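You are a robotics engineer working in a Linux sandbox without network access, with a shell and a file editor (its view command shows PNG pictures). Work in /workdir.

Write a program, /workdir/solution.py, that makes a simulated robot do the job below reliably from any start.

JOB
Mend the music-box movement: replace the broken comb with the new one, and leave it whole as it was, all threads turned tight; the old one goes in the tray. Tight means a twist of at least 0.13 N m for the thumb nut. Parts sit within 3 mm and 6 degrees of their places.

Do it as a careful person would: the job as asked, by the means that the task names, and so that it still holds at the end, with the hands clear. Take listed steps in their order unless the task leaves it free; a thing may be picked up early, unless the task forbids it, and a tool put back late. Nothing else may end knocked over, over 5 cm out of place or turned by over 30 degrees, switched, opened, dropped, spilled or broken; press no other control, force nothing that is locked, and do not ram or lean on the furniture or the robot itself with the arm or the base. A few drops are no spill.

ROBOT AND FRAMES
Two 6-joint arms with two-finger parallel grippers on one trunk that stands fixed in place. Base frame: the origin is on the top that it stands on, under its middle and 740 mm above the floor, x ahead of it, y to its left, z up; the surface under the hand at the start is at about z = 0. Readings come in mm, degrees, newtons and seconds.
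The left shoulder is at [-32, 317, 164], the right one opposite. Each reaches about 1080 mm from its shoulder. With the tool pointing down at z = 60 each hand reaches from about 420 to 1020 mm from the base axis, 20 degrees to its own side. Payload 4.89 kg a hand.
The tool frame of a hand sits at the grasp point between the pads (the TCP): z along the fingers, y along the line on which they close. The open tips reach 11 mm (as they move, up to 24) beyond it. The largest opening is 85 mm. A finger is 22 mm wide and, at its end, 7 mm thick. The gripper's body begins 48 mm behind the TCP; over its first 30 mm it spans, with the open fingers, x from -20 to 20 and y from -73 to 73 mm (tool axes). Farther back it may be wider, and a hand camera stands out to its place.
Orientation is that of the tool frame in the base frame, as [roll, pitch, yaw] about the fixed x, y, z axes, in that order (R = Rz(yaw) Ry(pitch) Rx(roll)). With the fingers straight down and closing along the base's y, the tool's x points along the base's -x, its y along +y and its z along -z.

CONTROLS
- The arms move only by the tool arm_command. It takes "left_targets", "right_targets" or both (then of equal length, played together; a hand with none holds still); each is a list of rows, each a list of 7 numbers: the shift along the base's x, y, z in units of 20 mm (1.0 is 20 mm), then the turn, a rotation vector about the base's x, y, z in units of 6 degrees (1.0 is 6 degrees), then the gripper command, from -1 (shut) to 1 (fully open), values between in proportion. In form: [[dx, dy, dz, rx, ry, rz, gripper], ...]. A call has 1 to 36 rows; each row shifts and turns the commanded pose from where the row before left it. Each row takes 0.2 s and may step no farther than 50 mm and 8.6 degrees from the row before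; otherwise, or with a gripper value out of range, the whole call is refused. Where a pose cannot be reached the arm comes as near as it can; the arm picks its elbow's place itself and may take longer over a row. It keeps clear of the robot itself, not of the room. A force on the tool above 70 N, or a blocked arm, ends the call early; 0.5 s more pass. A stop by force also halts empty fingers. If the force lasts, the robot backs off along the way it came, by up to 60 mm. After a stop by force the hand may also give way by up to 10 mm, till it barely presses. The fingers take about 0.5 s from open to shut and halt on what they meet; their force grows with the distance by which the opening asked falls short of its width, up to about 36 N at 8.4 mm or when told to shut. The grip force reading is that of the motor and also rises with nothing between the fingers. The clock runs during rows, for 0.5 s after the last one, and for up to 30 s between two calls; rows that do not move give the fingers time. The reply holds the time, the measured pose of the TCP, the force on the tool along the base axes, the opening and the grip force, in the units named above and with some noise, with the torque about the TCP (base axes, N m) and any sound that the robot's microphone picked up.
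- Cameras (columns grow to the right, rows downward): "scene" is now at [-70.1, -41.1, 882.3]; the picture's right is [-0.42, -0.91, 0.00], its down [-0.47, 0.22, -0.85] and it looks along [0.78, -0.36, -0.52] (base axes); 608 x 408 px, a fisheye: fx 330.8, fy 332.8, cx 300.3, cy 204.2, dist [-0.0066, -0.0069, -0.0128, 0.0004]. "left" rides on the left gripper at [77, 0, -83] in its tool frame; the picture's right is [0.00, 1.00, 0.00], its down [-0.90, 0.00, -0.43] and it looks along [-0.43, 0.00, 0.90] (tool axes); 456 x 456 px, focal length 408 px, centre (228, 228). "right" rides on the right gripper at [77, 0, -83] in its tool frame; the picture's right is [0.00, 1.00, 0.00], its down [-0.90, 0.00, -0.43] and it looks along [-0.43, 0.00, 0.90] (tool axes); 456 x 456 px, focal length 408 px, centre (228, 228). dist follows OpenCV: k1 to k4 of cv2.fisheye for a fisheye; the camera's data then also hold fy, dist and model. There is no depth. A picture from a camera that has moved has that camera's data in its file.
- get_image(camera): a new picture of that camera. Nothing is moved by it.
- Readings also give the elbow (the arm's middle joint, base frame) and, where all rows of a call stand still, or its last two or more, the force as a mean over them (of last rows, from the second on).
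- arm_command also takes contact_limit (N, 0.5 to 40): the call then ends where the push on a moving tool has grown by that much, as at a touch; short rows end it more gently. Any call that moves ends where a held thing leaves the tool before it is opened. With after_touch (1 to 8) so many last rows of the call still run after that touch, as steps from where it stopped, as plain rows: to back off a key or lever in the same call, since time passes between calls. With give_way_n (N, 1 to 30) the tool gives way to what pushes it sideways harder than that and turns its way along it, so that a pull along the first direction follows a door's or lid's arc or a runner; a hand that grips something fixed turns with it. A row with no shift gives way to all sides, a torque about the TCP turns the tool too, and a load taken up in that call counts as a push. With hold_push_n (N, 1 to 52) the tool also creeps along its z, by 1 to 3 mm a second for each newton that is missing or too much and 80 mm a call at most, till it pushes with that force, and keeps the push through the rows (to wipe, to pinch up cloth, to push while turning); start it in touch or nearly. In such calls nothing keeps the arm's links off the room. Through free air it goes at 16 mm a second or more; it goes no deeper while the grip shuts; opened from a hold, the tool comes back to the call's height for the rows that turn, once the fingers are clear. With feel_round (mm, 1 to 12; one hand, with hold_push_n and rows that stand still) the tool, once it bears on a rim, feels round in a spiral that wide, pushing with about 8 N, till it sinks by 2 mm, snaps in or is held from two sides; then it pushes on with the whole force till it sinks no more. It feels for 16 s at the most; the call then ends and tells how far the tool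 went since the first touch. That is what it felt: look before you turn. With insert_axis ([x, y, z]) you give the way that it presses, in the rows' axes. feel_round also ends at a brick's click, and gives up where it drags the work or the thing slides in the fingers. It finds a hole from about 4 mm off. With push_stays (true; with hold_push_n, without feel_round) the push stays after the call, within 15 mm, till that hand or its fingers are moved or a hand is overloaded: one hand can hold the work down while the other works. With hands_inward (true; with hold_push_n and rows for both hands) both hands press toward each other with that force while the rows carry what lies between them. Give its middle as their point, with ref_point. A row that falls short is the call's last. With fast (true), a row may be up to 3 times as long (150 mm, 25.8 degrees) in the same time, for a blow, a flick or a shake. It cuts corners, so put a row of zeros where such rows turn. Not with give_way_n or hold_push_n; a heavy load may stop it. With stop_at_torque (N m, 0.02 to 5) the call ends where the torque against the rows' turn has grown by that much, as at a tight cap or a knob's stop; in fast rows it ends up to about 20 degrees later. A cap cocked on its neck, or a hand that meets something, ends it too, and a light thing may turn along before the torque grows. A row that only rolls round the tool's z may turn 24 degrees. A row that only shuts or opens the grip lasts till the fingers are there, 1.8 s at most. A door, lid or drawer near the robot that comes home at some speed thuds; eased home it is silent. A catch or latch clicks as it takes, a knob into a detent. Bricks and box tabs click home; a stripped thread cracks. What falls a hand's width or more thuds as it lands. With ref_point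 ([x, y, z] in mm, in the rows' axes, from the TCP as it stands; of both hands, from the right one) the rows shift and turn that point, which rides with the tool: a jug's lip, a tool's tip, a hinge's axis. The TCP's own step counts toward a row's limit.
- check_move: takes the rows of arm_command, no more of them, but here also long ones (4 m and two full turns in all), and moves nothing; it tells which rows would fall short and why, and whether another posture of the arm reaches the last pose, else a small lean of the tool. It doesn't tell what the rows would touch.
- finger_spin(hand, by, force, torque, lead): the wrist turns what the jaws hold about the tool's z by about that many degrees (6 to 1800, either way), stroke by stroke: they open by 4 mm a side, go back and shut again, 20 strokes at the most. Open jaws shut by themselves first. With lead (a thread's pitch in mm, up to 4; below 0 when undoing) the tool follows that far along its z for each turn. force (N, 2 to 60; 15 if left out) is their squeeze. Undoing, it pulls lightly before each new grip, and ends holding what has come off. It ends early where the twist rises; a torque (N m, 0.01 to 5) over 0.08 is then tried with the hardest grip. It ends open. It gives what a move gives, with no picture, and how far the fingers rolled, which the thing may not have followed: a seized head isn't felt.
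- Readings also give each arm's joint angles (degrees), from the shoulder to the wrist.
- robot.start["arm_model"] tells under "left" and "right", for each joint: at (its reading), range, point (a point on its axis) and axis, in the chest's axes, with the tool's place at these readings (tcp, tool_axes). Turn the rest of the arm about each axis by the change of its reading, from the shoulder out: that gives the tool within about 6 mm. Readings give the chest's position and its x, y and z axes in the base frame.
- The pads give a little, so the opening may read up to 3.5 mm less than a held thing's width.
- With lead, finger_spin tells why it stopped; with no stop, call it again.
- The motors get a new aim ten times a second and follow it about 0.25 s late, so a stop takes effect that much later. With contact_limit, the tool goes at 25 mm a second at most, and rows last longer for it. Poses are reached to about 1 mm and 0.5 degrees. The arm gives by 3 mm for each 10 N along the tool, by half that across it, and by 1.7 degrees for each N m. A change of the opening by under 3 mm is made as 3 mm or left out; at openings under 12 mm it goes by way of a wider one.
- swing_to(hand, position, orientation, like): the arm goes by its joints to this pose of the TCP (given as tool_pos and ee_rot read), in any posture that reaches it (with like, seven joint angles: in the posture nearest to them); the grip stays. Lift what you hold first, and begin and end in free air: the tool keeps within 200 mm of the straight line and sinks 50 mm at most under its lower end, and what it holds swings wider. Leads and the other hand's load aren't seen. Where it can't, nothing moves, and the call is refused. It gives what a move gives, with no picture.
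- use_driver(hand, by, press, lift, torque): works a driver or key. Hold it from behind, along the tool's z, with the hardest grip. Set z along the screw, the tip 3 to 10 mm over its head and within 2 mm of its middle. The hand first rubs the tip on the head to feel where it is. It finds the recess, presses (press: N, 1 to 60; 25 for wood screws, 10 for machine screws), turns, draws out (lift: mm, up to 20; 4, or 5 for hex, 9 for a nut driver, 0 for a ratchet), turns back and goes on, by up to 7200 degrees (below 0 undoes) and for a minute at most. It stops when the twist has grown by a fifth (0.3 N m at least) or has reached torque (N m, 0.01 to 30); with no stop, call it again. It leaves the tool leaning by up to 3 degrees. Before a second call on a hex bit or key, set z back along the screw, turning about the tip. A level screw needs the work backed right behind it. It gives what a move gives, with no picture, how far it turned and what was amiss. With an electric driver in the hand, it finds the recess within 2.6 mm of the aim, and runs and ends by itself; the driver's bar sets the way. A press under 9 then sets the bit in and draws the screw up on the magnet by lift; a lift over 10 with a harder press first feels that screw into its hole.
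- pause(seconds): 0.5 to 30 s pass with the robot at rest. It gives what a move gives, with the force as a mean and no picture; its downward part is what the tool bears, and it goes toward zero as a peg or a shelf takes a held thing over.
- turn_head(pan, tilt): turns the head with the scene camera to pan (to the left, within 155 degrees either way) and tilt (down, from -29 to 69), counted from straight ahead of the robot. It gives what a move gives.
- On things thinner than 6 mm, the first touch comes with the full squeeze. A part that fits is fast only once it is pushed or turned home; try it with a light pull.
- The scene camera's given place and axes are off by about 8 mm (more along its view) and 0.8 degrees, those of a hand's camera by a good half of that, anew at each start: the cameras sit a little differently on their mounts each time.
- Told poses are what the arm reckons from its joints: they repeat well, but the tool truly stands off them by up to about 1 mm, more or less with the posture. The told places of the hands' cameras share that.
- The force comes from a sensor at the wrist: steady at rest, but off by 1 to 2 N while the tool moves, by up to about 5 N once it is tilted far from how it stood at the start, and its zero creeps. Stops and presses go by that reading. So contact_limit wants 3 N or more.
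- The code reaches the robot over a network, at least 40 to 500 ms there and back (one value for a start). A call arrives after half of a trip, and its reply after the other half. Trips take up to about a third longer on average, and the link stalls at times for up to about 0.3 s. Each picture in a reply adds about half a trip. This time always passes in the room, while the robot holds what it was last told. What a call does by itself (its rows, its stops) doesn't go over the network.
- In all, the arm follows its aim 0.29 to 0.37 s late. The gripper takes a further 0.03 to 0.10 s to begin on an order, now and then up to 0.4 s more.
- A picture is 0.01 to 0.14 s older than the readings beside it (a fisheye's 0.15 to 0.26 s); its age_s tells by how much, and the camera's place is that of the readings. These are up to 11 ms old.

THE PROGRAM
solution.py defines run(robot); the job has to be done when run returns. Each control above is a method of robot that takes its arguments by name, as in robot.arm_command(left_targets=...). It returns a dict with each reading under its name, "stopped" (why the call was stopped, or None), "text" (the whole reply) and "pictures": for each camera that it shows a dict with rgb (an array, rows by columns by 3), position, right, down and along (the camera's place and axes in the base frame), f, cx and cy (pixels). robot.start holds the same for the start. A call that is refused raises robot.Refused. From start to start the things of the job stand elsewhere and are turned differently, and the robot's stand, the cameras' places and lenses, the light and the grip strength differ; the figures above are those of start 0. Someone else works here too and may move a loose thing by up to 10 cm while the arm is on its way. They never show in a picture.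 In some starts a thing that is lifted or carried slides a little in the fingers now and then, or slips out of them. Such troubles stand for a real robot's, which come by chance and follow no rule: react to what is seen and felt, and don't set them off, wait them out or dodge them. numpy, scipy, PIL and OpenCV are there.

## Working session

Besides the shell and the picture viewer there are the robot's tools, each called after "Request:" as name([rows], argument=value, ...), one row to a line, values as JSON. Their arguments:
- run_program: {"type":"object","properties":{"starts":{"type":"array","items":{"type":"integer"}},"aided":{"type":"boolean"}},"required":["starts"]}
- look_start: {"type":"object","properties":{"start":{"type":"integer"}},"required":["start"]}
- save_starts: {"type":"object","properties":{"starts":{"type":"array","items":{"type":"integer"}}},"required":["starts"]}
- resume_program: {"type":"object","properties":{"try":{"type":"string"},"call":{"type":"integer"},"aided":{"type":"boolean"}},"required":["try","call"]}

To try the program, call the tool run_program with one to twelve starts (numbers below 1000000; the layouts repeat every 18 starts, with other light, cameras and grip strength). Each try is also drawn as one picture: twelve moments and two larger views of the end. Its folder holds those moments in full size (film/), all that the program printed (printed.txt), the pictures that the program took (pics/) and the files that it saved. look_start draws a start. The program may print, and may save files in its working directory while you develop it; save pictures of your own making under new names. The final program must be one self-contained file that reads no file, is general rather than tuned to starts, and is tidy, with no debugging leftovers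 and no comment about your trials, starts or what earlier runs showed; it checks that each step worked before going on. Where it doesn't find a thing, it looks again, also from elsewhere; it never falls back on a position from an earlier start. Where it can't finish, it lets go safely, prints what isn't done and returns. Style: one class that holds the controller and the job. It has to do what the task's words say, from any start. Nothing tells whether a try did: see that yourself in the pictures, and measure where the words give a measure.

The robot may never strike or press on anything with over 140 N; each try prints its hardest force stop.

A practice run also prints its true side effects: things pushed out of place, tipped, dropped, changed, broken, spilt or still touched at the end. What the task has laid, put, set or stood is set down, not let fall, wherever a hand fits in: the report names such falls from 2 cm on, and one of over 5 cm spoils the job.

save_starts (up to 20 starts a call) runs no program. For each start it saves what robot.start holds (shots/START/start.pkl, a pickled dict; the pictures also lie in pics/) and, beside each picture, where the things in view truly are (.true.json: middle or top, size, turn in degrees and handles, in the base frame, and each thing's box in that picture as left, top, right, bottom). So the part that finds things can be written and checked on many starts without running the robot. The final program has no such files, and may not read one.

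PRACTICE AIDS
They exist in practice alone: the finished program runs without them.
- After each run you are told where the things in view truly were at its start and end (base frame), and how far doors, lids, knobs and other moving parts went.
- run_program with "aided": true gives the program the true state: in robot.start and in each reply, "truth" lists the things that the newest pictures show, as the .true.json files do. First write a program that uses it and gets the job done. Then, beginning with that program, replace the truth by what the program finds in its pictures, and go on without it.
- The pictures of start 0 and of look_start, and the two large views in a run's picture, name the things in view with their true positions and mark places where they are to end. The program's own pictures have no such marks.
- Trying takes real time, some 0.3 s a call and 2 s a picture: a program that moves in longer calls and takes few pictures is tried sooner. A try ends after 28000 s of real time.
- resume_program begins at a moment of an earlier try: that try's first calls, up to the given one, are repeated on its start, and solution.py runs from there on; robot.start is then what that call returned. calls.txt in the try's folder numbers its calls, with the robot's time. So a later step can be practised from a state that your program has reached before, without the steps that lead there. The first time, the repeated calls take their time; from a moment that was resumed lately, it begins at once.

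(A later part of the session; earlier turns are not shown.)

View /workdir/pics/a.png

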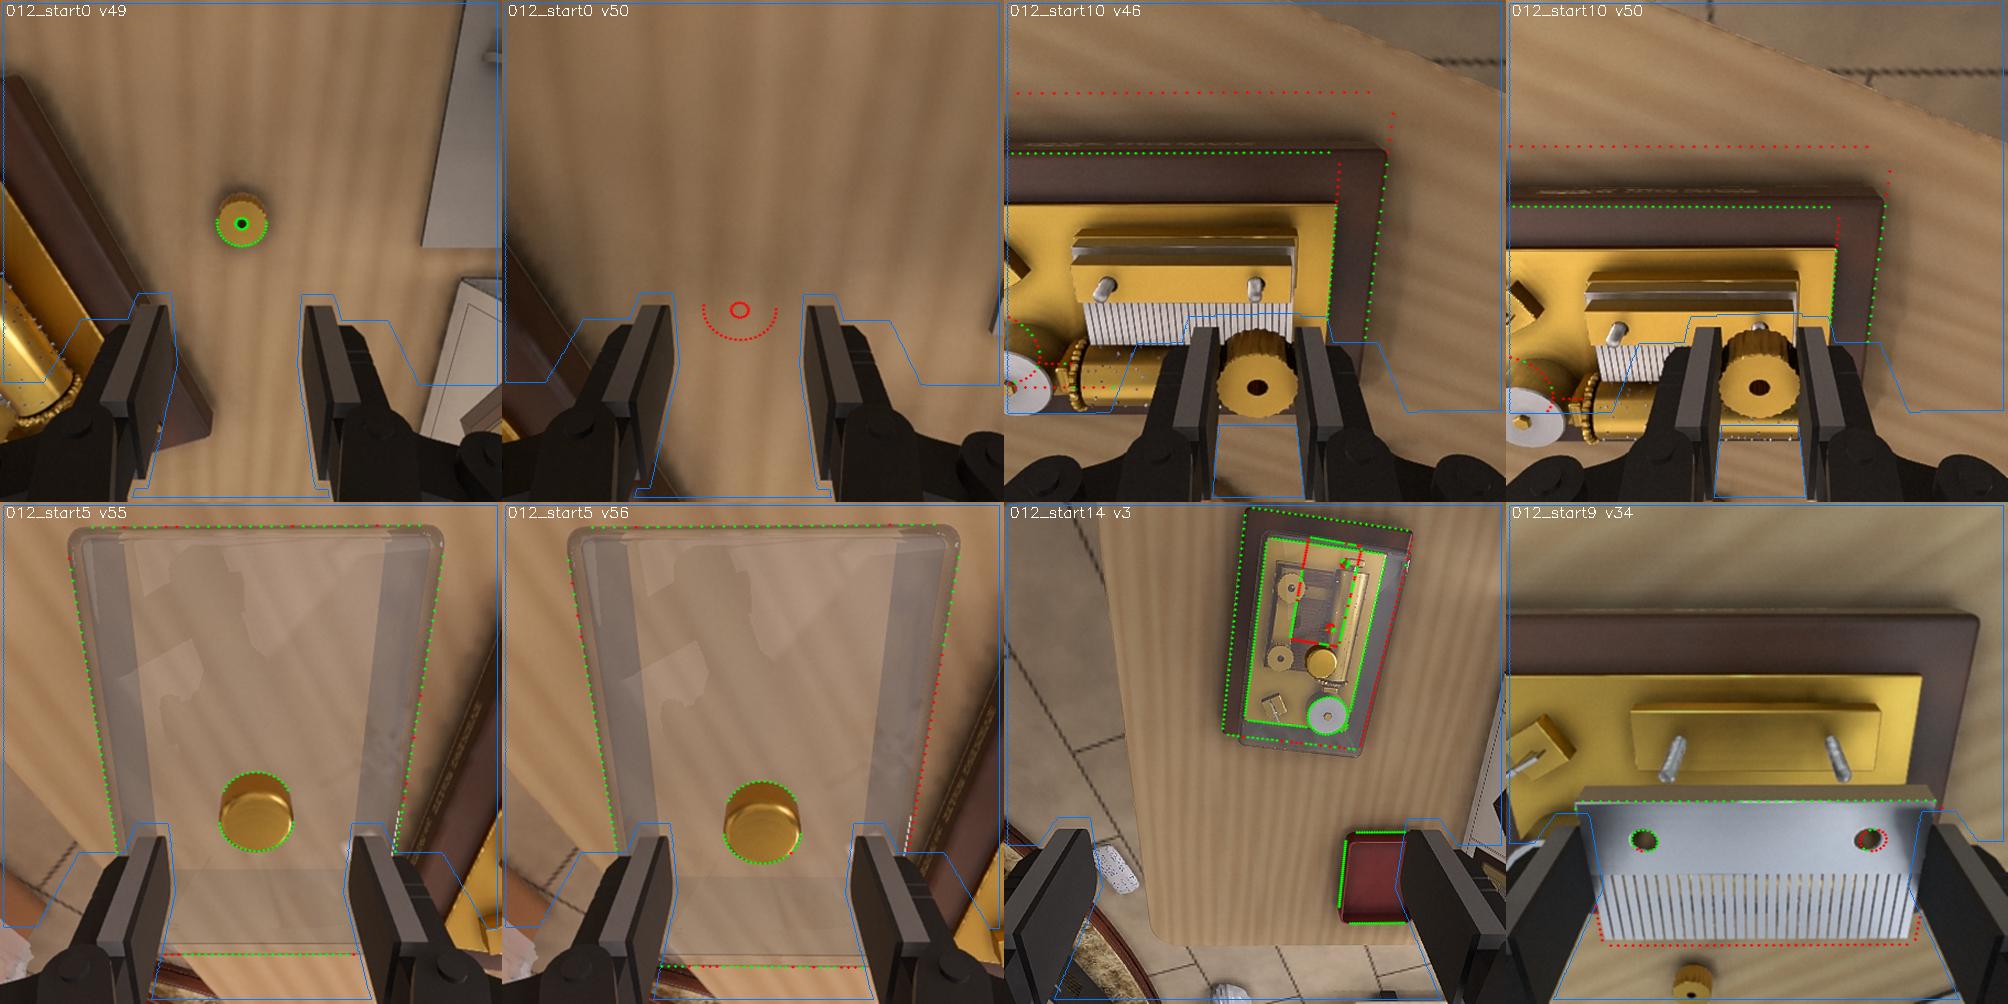

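```bash
cd /workdir/dev && wc -l *.py && cat p1_head.py p2_models.py
```

```text
   55 base.py
   73 devtail.py
   26 ex1.py
   34 ex2.py
   27 ex3.py
   21 ex4.py
   19 ex5.py
   22 ex6.py
   57 fit1.py
   52 fit2.py
   37 fit3.py
    9 mk.py
   15 mont.py
   65 off.py
    6 ov.py
  120 p1_head.py
  101 p2_models.py
  153 p3_vision.py
   88 p4_motion.py
  143 p5_find.py
  222 p6_job.py
    6 t1.py
   16 t2.py
   14 t3.py
    6 t4.py
   22 t5.py
   14 t6.py
   11 t7.py
    2 tail.py
   43 vis.py
 1479 total
"""Replaces the broken comb of a music-box movement, with the right arm and its hand camera.

Lengths are in mm and angles in degrees; poses are 4 x 4 matrices in the base frame. A part's own
frame lies in the middle of its underside (a comb's: between its holes, with y toward its teeth).
"""
from types import SimpleNamespace

import cv2
import numpy as np
from scipy.ndimage import gaussian_filter1d
from scipy.optimize import least_squares
from scipy.spatial.transform import Rotation


class CombRepair:
    """The controller and the job."""

    # Colour contrasts, as weights on the relative change of red, green and blue across an edge.
    BRIGHT = np.array([0.4, 0.5, 0.1])
    BRASS = np.array([0.3, 0.7, -1.0])
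    STEEL = np.array([-0.9, -0.6, 1.6])
    GREY = np.array([-1.2, -0.6, 1.4])
    RED = np.array([1.0, -1.0, 0.0])
    ANY = np.zeros(3)

    ARM_AXIS = np.array([60.0, -420.0])
    OPEN = 85.0
    STUDS = ((-47.0, -28.0), (7.0, -28.0))
    STUD_TOP = 61.0
    PITCH = 0.8
    TWIST = 0.2
    CELL = 4.0

    def __init__(self, robot):
        self.robot = robot
        self.reading = robot.start
        self.jaws = self.OPEN
        self.nominal_mount = self.mount = self.frame(77, 0, -83, pitch=-25.5) @ self.frame(yaw=90)
        self.held = None
        self.map_x, self.map_y = np.arange(260, 1000, self.CELL), np.arange(-760, -60, self.CELL)
        self.table = None
        self.table_z = 0.0

        def thing(name, shape, xs, ys, height, period, room=None, **more):
            """period: the turn after which it looks the same; room: the half sides of what is kept free for it."""
            values = dict(name=name, shape=shape, box=self.corners(xs, ys, (0, height)), height=height, period=period,
                          room=room or (xs[1], ys[1]), pose=None, level=0.0, home=None, seated=False, hold=None)
            return SimpleNamespace(**{**values, **more})

        self.movement = thing("movement", self.movement_model, (-100, 100), (-70, 70), 69, 360)
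        self.tray = thing("tray", self.tray_model, (-63, 63), (-46, 46), 22, 180, (100, 55))
        self.cover = thing("dust cover", self.cover_model, (-85, 85), (-55, 55), 78, 180, home=self.frame(z=22),
                           seated=True, entry=4, grasp=self.downward(z=88), width=24, jaws=50)
        self.nuts = [thing("thumb nut", self.nut_model, (-11, 11), (-11, 11), 16, 0, home=self.frame(x, y, 53),
                           seated=True, entry=8, grasp=self.downward(z=26.5), width=22, jaws=36)
                     for x, y in self.STUDS]
        self.bar = thing("clamp bar", self.bar_model, (-40, 40), (-8, 8), 9, 180, home=self.frame(-20, -28, 44),
                         seated=True, entry=17, grasp=self.downward(z=26), width=16, jaws=28)
        self.old_comb, self.new_comb = (
            thing(name, shape, (-42, 42), (-11, 34), 8, 360, (85, 45), home=self.frame(-20, -28, 36), seated=seated,
                  level=12.0, entry=25, grasp=self.downward(y=8, z=13, yaw=90), width=84, jaws=self.OPEN)
            for name, shape, seated in (("old comb", self.old_comb_model, True), ("new comb", self.comb_model, False)))
        self.things = [self.movement, self.tray, self.cover, *self.nuts, self.bar, self.old_comb, self.new_comb]

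    # ---------------------------------------------------------------- geometry

    @staticmethod
    def frame(x=0.0, y=0.0, z=0.0, yaw=0.0, pitch=0.0, roll=0.0):
        pose = np.eye(4)
        pose[:3, :3] = Rotation.from_euler("xyz", [roll, pitch, yaw], degrees=True).as_matrix()
        pose[:3, 3] = x, y, z
        return pose

    @classmethod
    def downward(cls, x=0.0, y=0.0, z=0.0, yaw=0.0, lean=0.0):
        """A tool pose with the fingers down; at yaw 0 the camera is on the robot's side."""
        return cls.frame(x, y, z, yaw) @ cls.frame(pitch=180 + lean)

    @staticmethod
    def apply(pose, points):
        return np.asarray(points, float) @ pose[:3, :3].T + pose[:3, 3]

    @staticmethod
    def nudged(pose, change):
        """The pose shifted and turned by six numbers in its own axes."""
        step = np.eye(4)
        step[:3, :3] = Rotation.from_rotvec(change[3:6], degrees=True).as_matrix()
        step[:3, 3] = change[:3]
        return pose @ step

    @staticmethod
    def gap(start, end):
        """The shift and the rotation vector from one pose to another, in the base's axes."""
        turn = Rotation.from_matrix(end[:3, :3] @ start[:3, :3].T).as_rotvec(degrees=True)
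        return end[:3, 3] - start[:3, 3], turn

    @staticmethod
    def yaw_of(pose):
        return np.degrees(np.arctan2(-pose[0, 1], pose[1, 1]))

    @staticmethod
    def at_height(pose, z):
        pose = pose.copy()
        pose[2, 3] = z
        return pose

    @classmethod
    def backed(cls, tool, distance):
        """A tool pose drawn back along the fingers."""
        return tool @ cls.frame(z=-distance)

    @staticmethod
    def corners(xs, ys, zs):
        return np.array([(x, y, z) for x in xs for y in ys for z in zs], float)

    @staticmethod
    def tip_reach(opening):
        """How far the finger tips lie beyond the TCP."""
        return np.interp(opening, [0, 15, 30, 45, 60, 73, 85], [24.7, 24.9, 24.4, 22.7, 19.8, 16.2, 11.6])

    # ---------------------------------------------------------------- edge models
    # A model has one row for each point on an edge: the point, the edge's direction, the way out of
    # the shape, the colour contrast of the inside against the outside, and a weight.

    @staticmethod
    def segment(start, end, out, colour, weight=1.0, step=2.0):
        start, end = np.array(start, float), np.array(end, float)
        length = np.linalg.norm(end - start)
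        share = np.linspace(0, 1, int(length / step) + 2)[:, None]
        rest = np.r_[(end - start) / length, out, colour, weight]
        return np.hstack([start + share * (end - start), np.tile(rest, (len(share), 1))])

    @staticmethod
    def circle(centre, radius, colour, weight=1.0, count=24, middle=0.0, span=360.0):
        angle = np.radians(middle + span * ((np.arange(count) + 0.5) / count - 0.5))
        out = np.stack([np.cos(angle), np.sin(angle), 0 * angle], 1)
        rest = np.tile(np.r_[colour, weight], (count, 1))
        return np.hstack([centre + radius * out, np.cross([0, 0, 1], out), out, rest])

    @classmethod
    def outline(cls, xs, ys, z, colour, weight=1.0, step=2.0, inset=2.0, eye=None, foot=0.0):
        """A rectangle at height z; with eye, the silhouette of a block that stands on foot."""
        sides = []
        for sign, x, y in zip((-1, 1), xs, ys):
            level = foot if eye is not None and sign * (eye[0] - x) > 0 else z
            sides.append(cls.segment((x, ys[0] + inset, level), (x, ys[1] - inset, level),
                                     (sign, 0, 0), colour, weight, step))
            level = foot if eye is not None and sign * (eye[1] - y) > 0 else z
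            sides.append(cls.segment((xs[0] + inset, y, level), (xs[1] - inset, y, level),
                                     (0, sign, 0), colour, weight, step))
        return np.vstack(sides)

    @classmethod
    def fingers_model(cls, opening):
        half, tip, dark = opening / 2, cls.tip_reach(opening), np.array([-1.0, 0, 0])
        edges = []
        for s in (-1, 1):
            pad, back = s * half, s * (half + 6.42)
            edges += [cls.segment((11, back, tip - 4), (11, back, tip - 11), (0, s, 0), dark, step=1),
                      cls.segment((9.42, pad + 2 * s, tip - 1.58), (9.42, pad + 5 * s, tip - 1.58),
                                  (0, 0, 1), dark, step=0.5),
                      cls.segment((6, pad, tip - 0.23), (-6, pad, tip - 0.23), (0, -s, 0), dark, step=1),
                      cls.segment((-11, pad, tip - 6), (-11, pad, tip - 34), (0, -s, 0), dark, step=1)]
            if opening < 70:
                edges.append(cls.segment((-11, pad + 0.6 * s, tip - 37.65), (-11, pad + 1.2 * s, tip - 37.65),
                                         (0, 0, -1), dark, step=0.5))
        return np.vstack(edges)

    @staticmethod
    def unhidden(model, eye):
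        """The rows of a model in the movement's frame that the cylinder and the spring barrel do not hide."""
        points = model[:, :3]
        x, y, _ = (points + (eye - points) * ((48 - points[:, 2]) / (eye[2] - points[:, 2]))[:, None]).T
        return model[~((abs(x + 20) < 48) & (abs(y - 20) < 19) | (np.hypot(x - 58, y - 24) < 20))]

    def plate_model(self, eye):
        colour = self.BRIGHT + self.BRASS / 2
        return self.unhidden(self.outline((-79.4, 79.4), (-49.5, 49.5), 26, colour, 1, 3, 4, eye, 23.5), eye)

    def movement_model(self, eye):
        base = self.outline((-99.2, 99.2), (-69.3, 69.3), 20, -self.BRIGHT - self.BRASS / 2, 0.3, 5, 6, eye, 3)
        barrel = self.circle((58, 24, 48), 17.8, self.STEEL, 0.3, 40)
        return np.vstack([self.plate_model(eye), self.unhidden(base, eye), barrel])

    def stud_model(self, eye, x, y, foot):
        bearing = np.arctan2(y - eye[1], x - eye[0])
        edges = [self.circle((x, y, self.STUD_TOP - 0.7), 2.35, self.STEEL, 1.5, 7, np.degrees(bearing), 110)]
        for s in (-1, 1):
            out = s * np.array([-np.sin(bearing), np.cos(bearing), 0])
            edges.append(self.segment((x, y, foot + 2) + 2.45 * out, (x, y, self.STUD_TOP - 1.5) + 2.45 * out,
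                                      out, self.STEEL, step=0.9))
        return np.vstack(edges)

    def comb_model(self, eye):
        holes = [self.circle((x, 0, 8), 3.1, -self.BRIGHT, count=18) for x in (-27, 27)]
        return np.vstack([self.outline((-41.75, 41.75), (-10.9, 34.1), 8, self.STEEL)] + holes)

    def old_comb_model(self, eye):
        rust = self.RED - self.BRASS
        ends = [self.segment((s * 41.9, -9, 8), (s * 41.9, 12, 8), (s, 0, 0), rust, step=0.6) for s in (-1, 1)]
        back = self.segment((-40, -11, 0), (40, -11, 0), (0, -1, 0), rust - self.BRIGHT)
        return np.vstack(ends + [back])

    def bar_model(self, eye):
        holes = [self.circle((x, 0, 9), 3.1, self.ANY, 0.5, 14) for x in (-27, 27)]
        return np.vstack([self.outline((-39.9, 39.9), (-7.9, 7.9), 9, self.BRASS, step=1.5, inset=1.5, eye=eye)] + holes)

    def nut_model(self, eye):
        away = np.degrees(np.arctan2(-eye[1], -eye[0]))
        return np.vstack([self.circle((0, 0, 16), 2.56, -self.BRIGHT, count=20),
                          self.circle((0, 0, 16), 10.7, self.BRASS + self.BRIGHT / 2, 0.3, 24, away, 200)])

    def cover_model(self, eye):
        away = np.degrees(np.arctan2(-eye[1], -eye[0]))
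        return np.vstack([self.outline((-83.7, 83.7), (-53.6, 53.6), 54.5, self.GREY, step=3, inset=8),
                          self.circle((0, 0, 75.6), 11.7, self.BRASS, 1, 24, away, 180),
                          self.circle((0, 0, 64.7), 11.7, self.BRASS, 1, 16, away + 180, 140)])

    def tray_model(self, eye):
        return self.outline((-62.5, 62.5), (-45.3, 45.3), 16.7, self.RED, step=3, inset=12, eye=eye, foot=1)
```

```bash
cd /workdir/dev && cat p3_vision.py p4_motion.py
```

```text
    # ---------------------------------------------------------------- pictures

    def snap(self):
        """A picture from the hand's camera at rest, with the tool's pose and a mask of what is in view."""
        picture = self.robot.get_image(camera="right")["pictures"]["right"]
        axes = Rotation.from_matrix(np.array([picture[k] for k in ("right", "down", "along")]).T)
        tool = self.tool
        tool[:3, :3] = axes.as_matrix() @ self.nominal_mount[:3, :3].T
        view = SimpleNamespace(rgb=picture["rgb"].astype(np.float32), f=picture["f"], tool=tool,
                               centre=np.array([picture["cx"], picture["cy"]]) - 0.5, opening=self.opening)
        self.mask_hand(view)
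        return view

    def project(self, view, points):
        local = self.apply(np.linalg.inv(view.tool @ self.mount), points)
        return local[..., :2] / np.maximum(local[..., 2:], 1) * view.f + view.centre

    def eye_in(self, view, pose):
        return (np.linalg.inv(pose) @ view.tool @ self.mount)[:3, 3]

    def blank(self, view, points):
        """Takes the convex hull of these points out of the view's mask."""
        cv2.fillConvexPoly(view.seen, cv2.convexHull(self.project(view, points).round().astype(np.int32)), 0)

    def mask_hand(self, view):
        view.seen = np.zeros(view.rgb.shape[:2], np.uint8)
        view.seen[3:-3, 3:-3] = 1
        half, tip = view.opening / 2, self.tip_reach(view.opening)
        blocks = ((11.6, half - 0.6, half + 7.5, tip - 39, tip + 0.3), (11, half + 2, half + 19, tip - 55, tip - 11),
                  (19, half + 2, 80, -55, tip - 42))
        for depth, inner, outer, top, end in blocks:
            for s in (-1, 1):
                self.blank(view, self.apply(view.tool, self.corners((-depth, depth), (s * inner, s * outer), (top, end))))

    @staticmethod
    def sample(image, pixels):
        return cv2.remap(image, pixels.astype(np.float32), None, cv2.INTER_LINEAR, borderMode=cv2.BORDER_REPLICATE)

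    def edges(self, view, model, pose, reach):
        """Looks for each point's edge within reach pixels. Gives the edges' places and outward normals,
        whether each was found, and whether it is in view."""
        pixel = self.project(view, self.apply(pose, model[:, :3]))
        along, out = (self.project(view, self.apply(pose, model[:, :3] + model[:, k:k + 3] / 10)) - pixel for k in (3, 6))
        along /= np.linalg.norm(along, axis=1, keepdims=True) + 1e-9
        normal = along[:, ::-1] * [1, -1]
        normal *= np.where((normal * out).sum(1) < 0, -1, 1)[:, None]
        steps = np.arange(-reach - 3, reach + 3.1, 0.5)
        line = pixel[:, None] + steps[:, None] * normal[:, None]
        profile = sum(self.sample(view.rgb, line + k * along[:, None]) for k in (-1, 0, 1)) / 3
        slope = -2 * gaussian_filter1d(profile, 1.6, axis=1, order=1) / (profile.mean(1, keepdims=True) + 8)
        colour = model[:, 9:12]
        response = np.where(colour.any(1)[:, None], (slope * colour[:, None]).sum(2), np.linalg.norm(slope, axis=2) / 2)
        peak = (response * np.exp(-0.5 * (steps / (1.5 * reach)) ** 2))[:, 6:-6].argmax(1) + 6
        before, top, after = (response[np.arange(len(peak)), peak + k] for k in (-1, 0, 1))
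        offset = steps[peak] + np.clip(0.25 * (before - after) / np.minimum(before - 2 * top + after, -1e-6), -1, 1)
        seen = self.sample(view.seen, pixel[None])[0] > 0
        return pixel + offset[:, None] * normal, normal, seen & (top > 0.025) & (abs(offset) < reach + 0.4), seen

    def fit(self, view, shape, guess, spread, reaches=(6, 3, 2)):
        """Refines a pose on a shape's edges; spread tells how far each of its six numbers may be off.
        Gives the pose and the share of the edges in view that agree with it."""
        change, spread = np.zeros(6), np.array(spread, float)
        free = spread > 0
        for reach in reaches:
            pose = self.nudged(guess, change)
            model = shape(self.eye_in(view, pose))
            place, normal, found, seen = self.edges(view, model, pose, reach)

            def misses(values):
                change[free] = values
                pixel = self.project(view, self.apply(self.nudged(guess, change), model[:, :3]))
                return ((pixel - place) * normal).sum(1)

            def cost(values):
                miss = misses(values)
                soft = np.sign(miss) * np.sqrt(np.log1p((3 * miss / reach) ** 2)) * reach / 3
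                return np.r_[soft * model[:, 12] * found, values / spread[free]]

            miss = misses(least_squares(cost, change[free], method="lm", max_nfev=150, diff_step=None).x)
        return self.nudged(guess, change), (found & (abs(miss) < 1.3)).sum() / max(seen.sum(), 0.35 * len(seen))

    def overhead(self, view, z, xs, ys):
        """The logarithm of the picture as it lies on the plane at height z, and what of it is in view."""
        x, y = np.meshgrid(xs, ys)
        pixel = self.project(view, np.stack([x, y, np.full_like(x, z)], -1))
        blur = max(0.6, 0.5 * (xs[1] - xs[0]) * view.f / ((view.tool @ self.mount)[2, 3] - z))
        return np.log(self.sample(cv2.GaussianBlur(view.rgb, (0, 0), blur), pixel) + 8), self.sample(view.seen, pixel) > 0

    def seek(self, view, shape, guess, radius, turn, avoid=()):
        """Searches the plane within radius and turn of a guess for the place where a shape's edges match best."""
        eye = self.eye_in(view, guess)
        model = shape(eye if turn < 30 else np.array([0, 0, eye[2]]))
        level = np.median(model[:, 2])
        size = np.linalg.norm(model[:, :2], axis=1).max()
        cell = max(1.3 * (eye[2] - level) / view.f, size / 50, radius / 200)
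        half = int(size / cell) + 2
        ticks = np.arange(-half - int(radius / cell), half + int(radius / cell) + 1) * cell
        image, seen = self.overhead(view, guess[2, 3] + level, guess[0, 3] + ticks, guess[1, 3] + ticks)
        seen = cv2.erode(seen.astype(np.uint8), np.ones((3, 3)))
        image = cv2.GaussianBlur(image, (0, 0), 1.0)
        slopes = np.stack([cv2.Sobel(image, cv2.CV_32F, *order) / -8 for order in ((1, 0), (0, 1))], 2)
        fields = []
        for colour in np.unique(model[model[:, 9:12].any(1), 9:12], axis=0):
            field = slopes @ colour.astype(np.float32)
            field *= seen[..., None] / (np.linalg.norm(field, axis=2, keepdims=True) + 0.04)
            fields.append((field, model[(model[:, 9:12] == colour).all(1)]))
        inner = ticks[half:-half]
        allowed = np.ones((len(inner),) * 2, bool)
        for other in avoid:
            allowed &= np.hypot(*np.meshgrid(guess[0, 3] + inner - other[0, 3], guess[1, 3] + inner - other[1, 3])) > 15
        best = (-np.inf, guess)
        count = int(np.radians(turn) * size / cell / 2)
        for yaw in self.yaw_of(guess) + np.linspace(-turn, turn, 2 * count + 1) * (count > 0):
            spin, score = self.frame(yaw=yaw)[:2, :2], 0
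            for field, rows in fields:
                kernel = np.zeros((2 * half + 1, 2 * half + 1, 2), np.float32)
                column, row = (rows[:, :2] @ spin.T / cell).round().astype(int).T + half
                np.add.at(kernel, (row, column), rows[:, 6:8] @ spin.T)
                score = score + cv2.matchTemplate(field, kernel, cv2.TM_CCORR)
            row, column = np.unravel_index(np.where(allowed, score, -np.inf).argmax(), score.shape)
            if score[row, column] > best[0]:
                best = (score[row, column],
                        self.frame(guess[0, 3] + inner[column], guess[1, 3] + inner[row], guess[2, 3], yaw))
        return best[1], best[0] / sum(len(rows) for _, rows in fields)

    def fit_mount(self, views):
        """Finds how the camera sits on the hand from pictures of the fingers at several openings."""
        models = [self.fingers_model(view.opening) for view in views]
        self.mount = self.nominal_mount
        ticks = np.arange(-14, 14.1, 0.8)
        shifts, score = self.corners(ticks, ticks, np.arange(-12, 12.1, 2)), 0
        for view, model in zip(views, models):
            view.seen[3:-3, 3:-3] = 1
            normal = self.edges(view, model, view.tool, 1)[1][::3]
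            image = cv2.GaussianBlur(np.log(view.rgb[..., 0] + 8), (0, 0), 2)
            slope = np.stack([cv2.Sobel(image, cv2.CV_32F, *order) for order in ((1, 0), (0, 1))], 2)
            points = model[None, ::3, :3] - (shifts @ self.mount[:3, :3].T)[:, None]
            pixel = self.project(view, self.apply(view.tool, points))
            score = score + np.sqrt(np.clip((self.sample(slope, pixel) * normal).sum(2), 0, None)).sum(1)
        change = np.r_[shifts[score.argmax()], 0, 0, 0, 0]
        for reach in (5, 3, 2):
            self.mount = self.nudged(self.nominal_mount, change)
            found = [self.edges(view, model, view.tool, reach) for view, model in zip(views, models)]

            def misses(values):
                self.mount = self.nudged(self.nominal_mount, values)
                parts = [(((self.project(view, self.apply(view.tool, model[:, :3])) - place) * normal).sum(1)
                          + values[6])[good] for view, model, (place, normal, good, _) in zip(views, models, found)]
                return np.concatenate(parts + [values[3:] * [1, 1, 1, 2]])

            change = least_squares(misses, change, loss="soft_l1", f_scale=0.3).x
        return (abs(misses(change)) < 0.8).sum() / sum(edges[3].sum() for edges in found), change

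    # ---------------------------------------------------------------- motion

    @property
    def tool(self):
        roll, pitch, yaw = self.reading["right_ee_rot"]
        return self.frame(*self.reading["right_tool_pos"], yaw, pitch, roll)

    @property
    def opening(self):
        return self.reading["right_opening"]

    @property
    def clear_height(self):
        """The height of the TCP at which the hand and its load pass over everything of the job."""
        return 170.0 if self.held is self.cover else 135.0 if self.cover.seated else 118.0

    def play(self, steps, rest=1, **options):
        """Plays steps (a shift and a turn each), then rests. Tells whether nothing stopped the hand."""
        steps = np.array([*steps, *np.zeros((rest, 6))]) / [20, 20, 20, 6, 6, 6]
        rows = np.column_stack([steps, np.full(len(steps), self.jaws / 42.5 - 1)]).tolist()
        for first in range(0, len(rows), 36):
            self.reading = self.robot.arm_command(right_targets=rows[first:first + 36], **options)
            if self.held and self.opening < self.held.width - 5:
                self.lose_hold()
            if self.reading["stopped"]:
                return False
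        return True

    def glide(self, target, pace, **options):
        """Goes straight to a pose by pace mm a row. Tells whether nothing stopped the hand."""
        shift, turn = self.gap(self.tool, target)
        for _ in range(2):
            count = int(max(np.linalg.norm(shift) / pace, np.linalg.norm(turn) / 8)) + 1
            if not self.play([np.r_[shift, turn] / count] * count, **options):
                return False
            shift, turn = self.gap(self.tool, target)
            if np.linalg.norm(shift) < 4 and np.linalg.norm(turn) < 2.5:
                return True
        raise RuntimeError("the hand does not reach its aim")

    def move(self, target):
        if not self.glide(target, 20 if self.held else 35):
            raise RuntimeError(f"the hand was stopped: {self.reading['stopped']}")

    def feel(self, target, pace=1.5, limit=4):
        """Goes slowly toward a pose till it touches. Gives the way that was left."""
        self.glide(target, pace, contact_limit=limit)
        return self.gap(self.tool, target)[0] @ target[:3, 2]

    def lower(self, target):
        """Goes to a pose near the work that is expected to be free."""
        if not self.glide(target, 5, contact_limit=6):
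            raise RuntimeError("something is in the hand's way")

    def rise(self):
        tool = self.tool
        if tool[2, 3] < self.clear_height - 3:
            self.move(self.backed(tool, (tool[2, 3] - self.clear_height) / tool[2, 2]))

    def travel(self, target):
        """Goes up, and over to the clear height above a pose, or to the pose itself if it is higher."""
        self.rise()
        target = self.backed(target, max(0, (target[2, 3] - self.clear_height) / target[2, 2]))
        now, then = self.yaw_of(self.tool), self.yaw_of(target)
        if abs(then - now) > 150:
            self.move(self.downward(*self.tool[:3, 3], (now + then) / 2))
        self.move(target)

    def settle(self, target):
        """Works off the last tenths of a millimetre; the detour carries them through the arm's dead band."""
        for _ in range(4):
            shift, turn = self.gap(self.tool, target)
            askew = np.linalg.norm(turn) > 0.4 or abs(turn[2]) > 0.25
            if np.hypot(*shift[:2]) < 0.3 and not askew:
                return
            detour = np.array([0, 0, 1.5, 0, 0, 0.7 * askew])
            if not self.play([np.r_[shift, turn * askew] + detour, -detour], rest=2):
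                raise RuntimeError(f"the hand was stopped: {self.reading['stopped']}")

    def set_jaws(self, opening):
        self.jaws = opening
        self.play([], rest=3)

    def wrist_turn(self, tool):
        """The reading that the wrist's last joint needs for this pose."""
        x, y = tool[:2, 3] - self.ARM_AXIS
        return np.degrees(np.arctan2(y, x) - np.arcsin(min(1, 133 / np.hypot(x, y)))) - self.yaw_of(tool)
```

```bash
cd /workdir/dev && cat p5_find.py
```

```text
    # ---------------------------------------------------------------- finding things

    def look(self):
        """A picture with the load of the hand masked out."""
        view = self.snap()
        view.with_load = view.seen.copy()
        if self.held:
            box = self.corners((-12, 12), (-12, 12), (62, 78)) if self.held is self.cover else self.held.box * 1.05
            self.blank(view, self.apply(view.tool @ self.held.hold, box))
        return view

    def survey_poses(self):
        return [self.downward(454, -400, 392, lean=25.5), self.downward(674, -400, 392, lean=25.5),
                self.downward(740, -380, 340)]

    def survey(self):
        views = []
        for pose in self.survey_poses():
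            self.travel(pose)
            views.append(self.look())
        return views

    def match(self, view, thing, guess, radius, turn):
        """The best place for a thing near a guess in one picture, and how sure that is (0 to 1)."""
        twins = [nut.pose for nut in self.nuts if thing.period == 0 and nut is not thing and nut.pose is not None]
        guess, score = self.seek(view, thing.shape, self.at_height(guess, self.table_z + thing.level), radius,
                                 min(turn, thing.period / 2), twins)
        pose, quality = self.fit(view, thing.shape, guess, self.spread(thing))
        return pose, quality if turn < 90 else min(quality, score / 0.75)

    def spread(self, thing):
        """How far a loose thing's pose may be off; the height is measured only on those with sharp, distant edges."""
        measurable = any(thing is other for other in (self.movement, self.new_comb, self.bar))
        return 5, 5, 0.5 * measurable, 0, 0, 5 * (thing.period > 0)

    def match_all(self, views, thing):
        """Searches whole pictures for a thing. Tells whether it was found."""
        found = []
        for view in views:
            camera = view.tool @ self.mount
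            middle = camera[:3, 3] - camera[:3, 2] * camera[2, 3] / camera[2, 2]
            found.append(self.match(view, thing, self.frame(*middle), 0.55 * camera[2, 3], 180))
        pose, sureness = max(found, key=lambda item: item[1])
        if sureness > 0.55:
            self.update(thing, pose)
        return sureness > 0.55

    def update(self, thing, pose):
        thing.pose = pose
        if thing is self.movement:
            self.table_z = pose[2, 3]
            for part in self.things:
                if part.seated:
                    part.pose = pose @ part.home

    def search(self, thing):
        """Looks for a thing that is not where it was: first from above that place, then everywhere."""
        x, y = thing.pose[:2, 3]
        self.travel(self.downward(np.clip(x - 20, 340, 780), y, 250))
        if not self.match_all([self.look()], thing) and not self.match_all(self.survey(), thing):
            raise RuntimeError(f"the {thing.name} is not to be seen")

    def find(self, thing, vantage):
        """Finds a thing from above the tool pose that vantage() gives, and follows it if it was moved."""
        for _ in range(4):
            self.travel(vantage())
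            before = thing.pose
            pose, sureness = self.match(self.look(), thing, before, 25, 12)
            if sureness < 0.55:
                self.search(thing)
                continue
            self.update(thing, pose)
            if np.linalg.norm(self.gap(before, pose)[0]) < 12:
                return
        raise RuntimeError(f"the {thing.name} is not found")

    def refine(self, view, thing):
        """Measures a thing's pose in a near picture; the movement's by its plate and the studs that are bare."""
        shape, spread = thing.shape, self.spread(thing)
        if thing is self.movement:
            bare = [stud for stud, nut in zip(self.STUDS, self.nuts) if not nut.seated and self.held is not self.cover]
            foot = 53 if self.bar.seated else 44
            spread = 5, 5, 0, 0, 0, 5

            def shape(eye):
                return np.vstack([self.plate_model(eye), *(self.stud_model(eye, *stud, foot) for stud in bare)])

        pose, quality = self.fit(view, shape, thing.pose, spread)
        if quality < 0.5 or np.linalg.norm(self.gap(thing.pose, pose)[0]) > 5:
            raise RuntimeError(f"the {thing.name} is not where it was")
        self.update(thing, pose)

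    def measure_hold(self, view):
        """Where the load lies in the hand if it is as deep and as level as it was taken, and how well that fits."""
        view = SimpleNamespace(**{**vars(view), "seen": view.with_load})
        spread = 2, 2, 0, 0, 0, 2 * (self.held.period > 0)
        pose, quality = self.fit(view, self.held.shape, view.tool @ self.held.hold, spread)
        return np.linalg.inv(view.tool) @ pose, quality

    # ---------------------------------------------------------------- room on the table

    def bare_table(self, views):
        """Which cells of the map show something other than the table's colour, and which are in view at all."""
        maps = [self.overhead(view, 0, self.map_x, self.map_y) for view in views]
        maps = [(image, cv2.erode(seen.astype(np.uint8), np.ones((9, 9))) > 0) for image, seen in maps]
        hues = [cv2.medianBlur(image[..., 0] - image[..., 2], 3) for image, _ in maps]
        wood = np.median(np.concatenate([hue[seen] for hue, (_, seen) in zip(hues, maps)]))
        other = [seen & (abs(hue - wood - 0.03) > 0.1) for hue, (_, seen) in zip(hues, maps)]
        return np.any(other, axis=0), np.any([seen for _, seen in maps], axis=0)

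    def map_table(self, views):
        other, seen = self.bare_table(views)
        self.table = (seen & ~other).astype(np.uint8)

    def draw(self, grid, pose, half_sides, origin, value):
        points = self.apply(pose, self.corners(*((-half, half) for half in half_sides), [0]))[:, :2]
        cv2.fillConvexPoly(grid, cv2.convexHull(((points - origin) / self.CELL).round().astype(np.int32)), value)
        return grid

    def free_spot(self, thing):
        """A pose on the table for a thing, near the movement and with room for the hand all round."""
        free, origin = self.table.copy(), (self.map_x[0], self.map_y[0])
        for other in self.things:
            if other is not thing and other.pose is not None and not other.seated:
                self.draw(free, other.pose, other.room, origin, 0)
        room = cv2.distanceTransform(free, cv2.DIST_L2, 5) * self.CELL
        x, y = np.meshgrid(self.map_x, self.map_y)
        reach = np.hypot(x - self.ARM_AXIS[0], y - self.ARM_AXIS[1])
        near = self.apply(self.movement.pose, thing.home[:3, 3]) if self.movement.pose is not None else (550, -400)
        cost = np.hypot(x - near[0], y - near[1]) + 20 * np.maximum(0, abs(reach - 570) - 270)
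        wanted, least = (25, 8) if thing is self.cover else (45, 25)
        options = []
        for yaw in (0, 30, -30, 60, -60, 90) if thing.period else (0,):
            footprint = self.draw(np.zeros((61, 61), np.uint8), self.frame(yaw=yaw), thing.room, -30 * self.CELL, 1)
            clearance = cv2.erode(room, footprint, borderValue=0)
            costs = np.where(clearance < least, np.inf, cost + 15 * np.maximum(0, wanted - clearance) + abs(yaw) / 3)
            cell = costs.argmin()
            options.append((costs.flat[cell], x.flat[cell], y.flat[cell], yaw))
        cost, x, y, yaw = min(options)
        if not np.isfinite(cost):
            raise RuntimeError(f"there is no room on the table for the {thing.name}")
        return self.frame(x, y, self.table_z, yaw)
```

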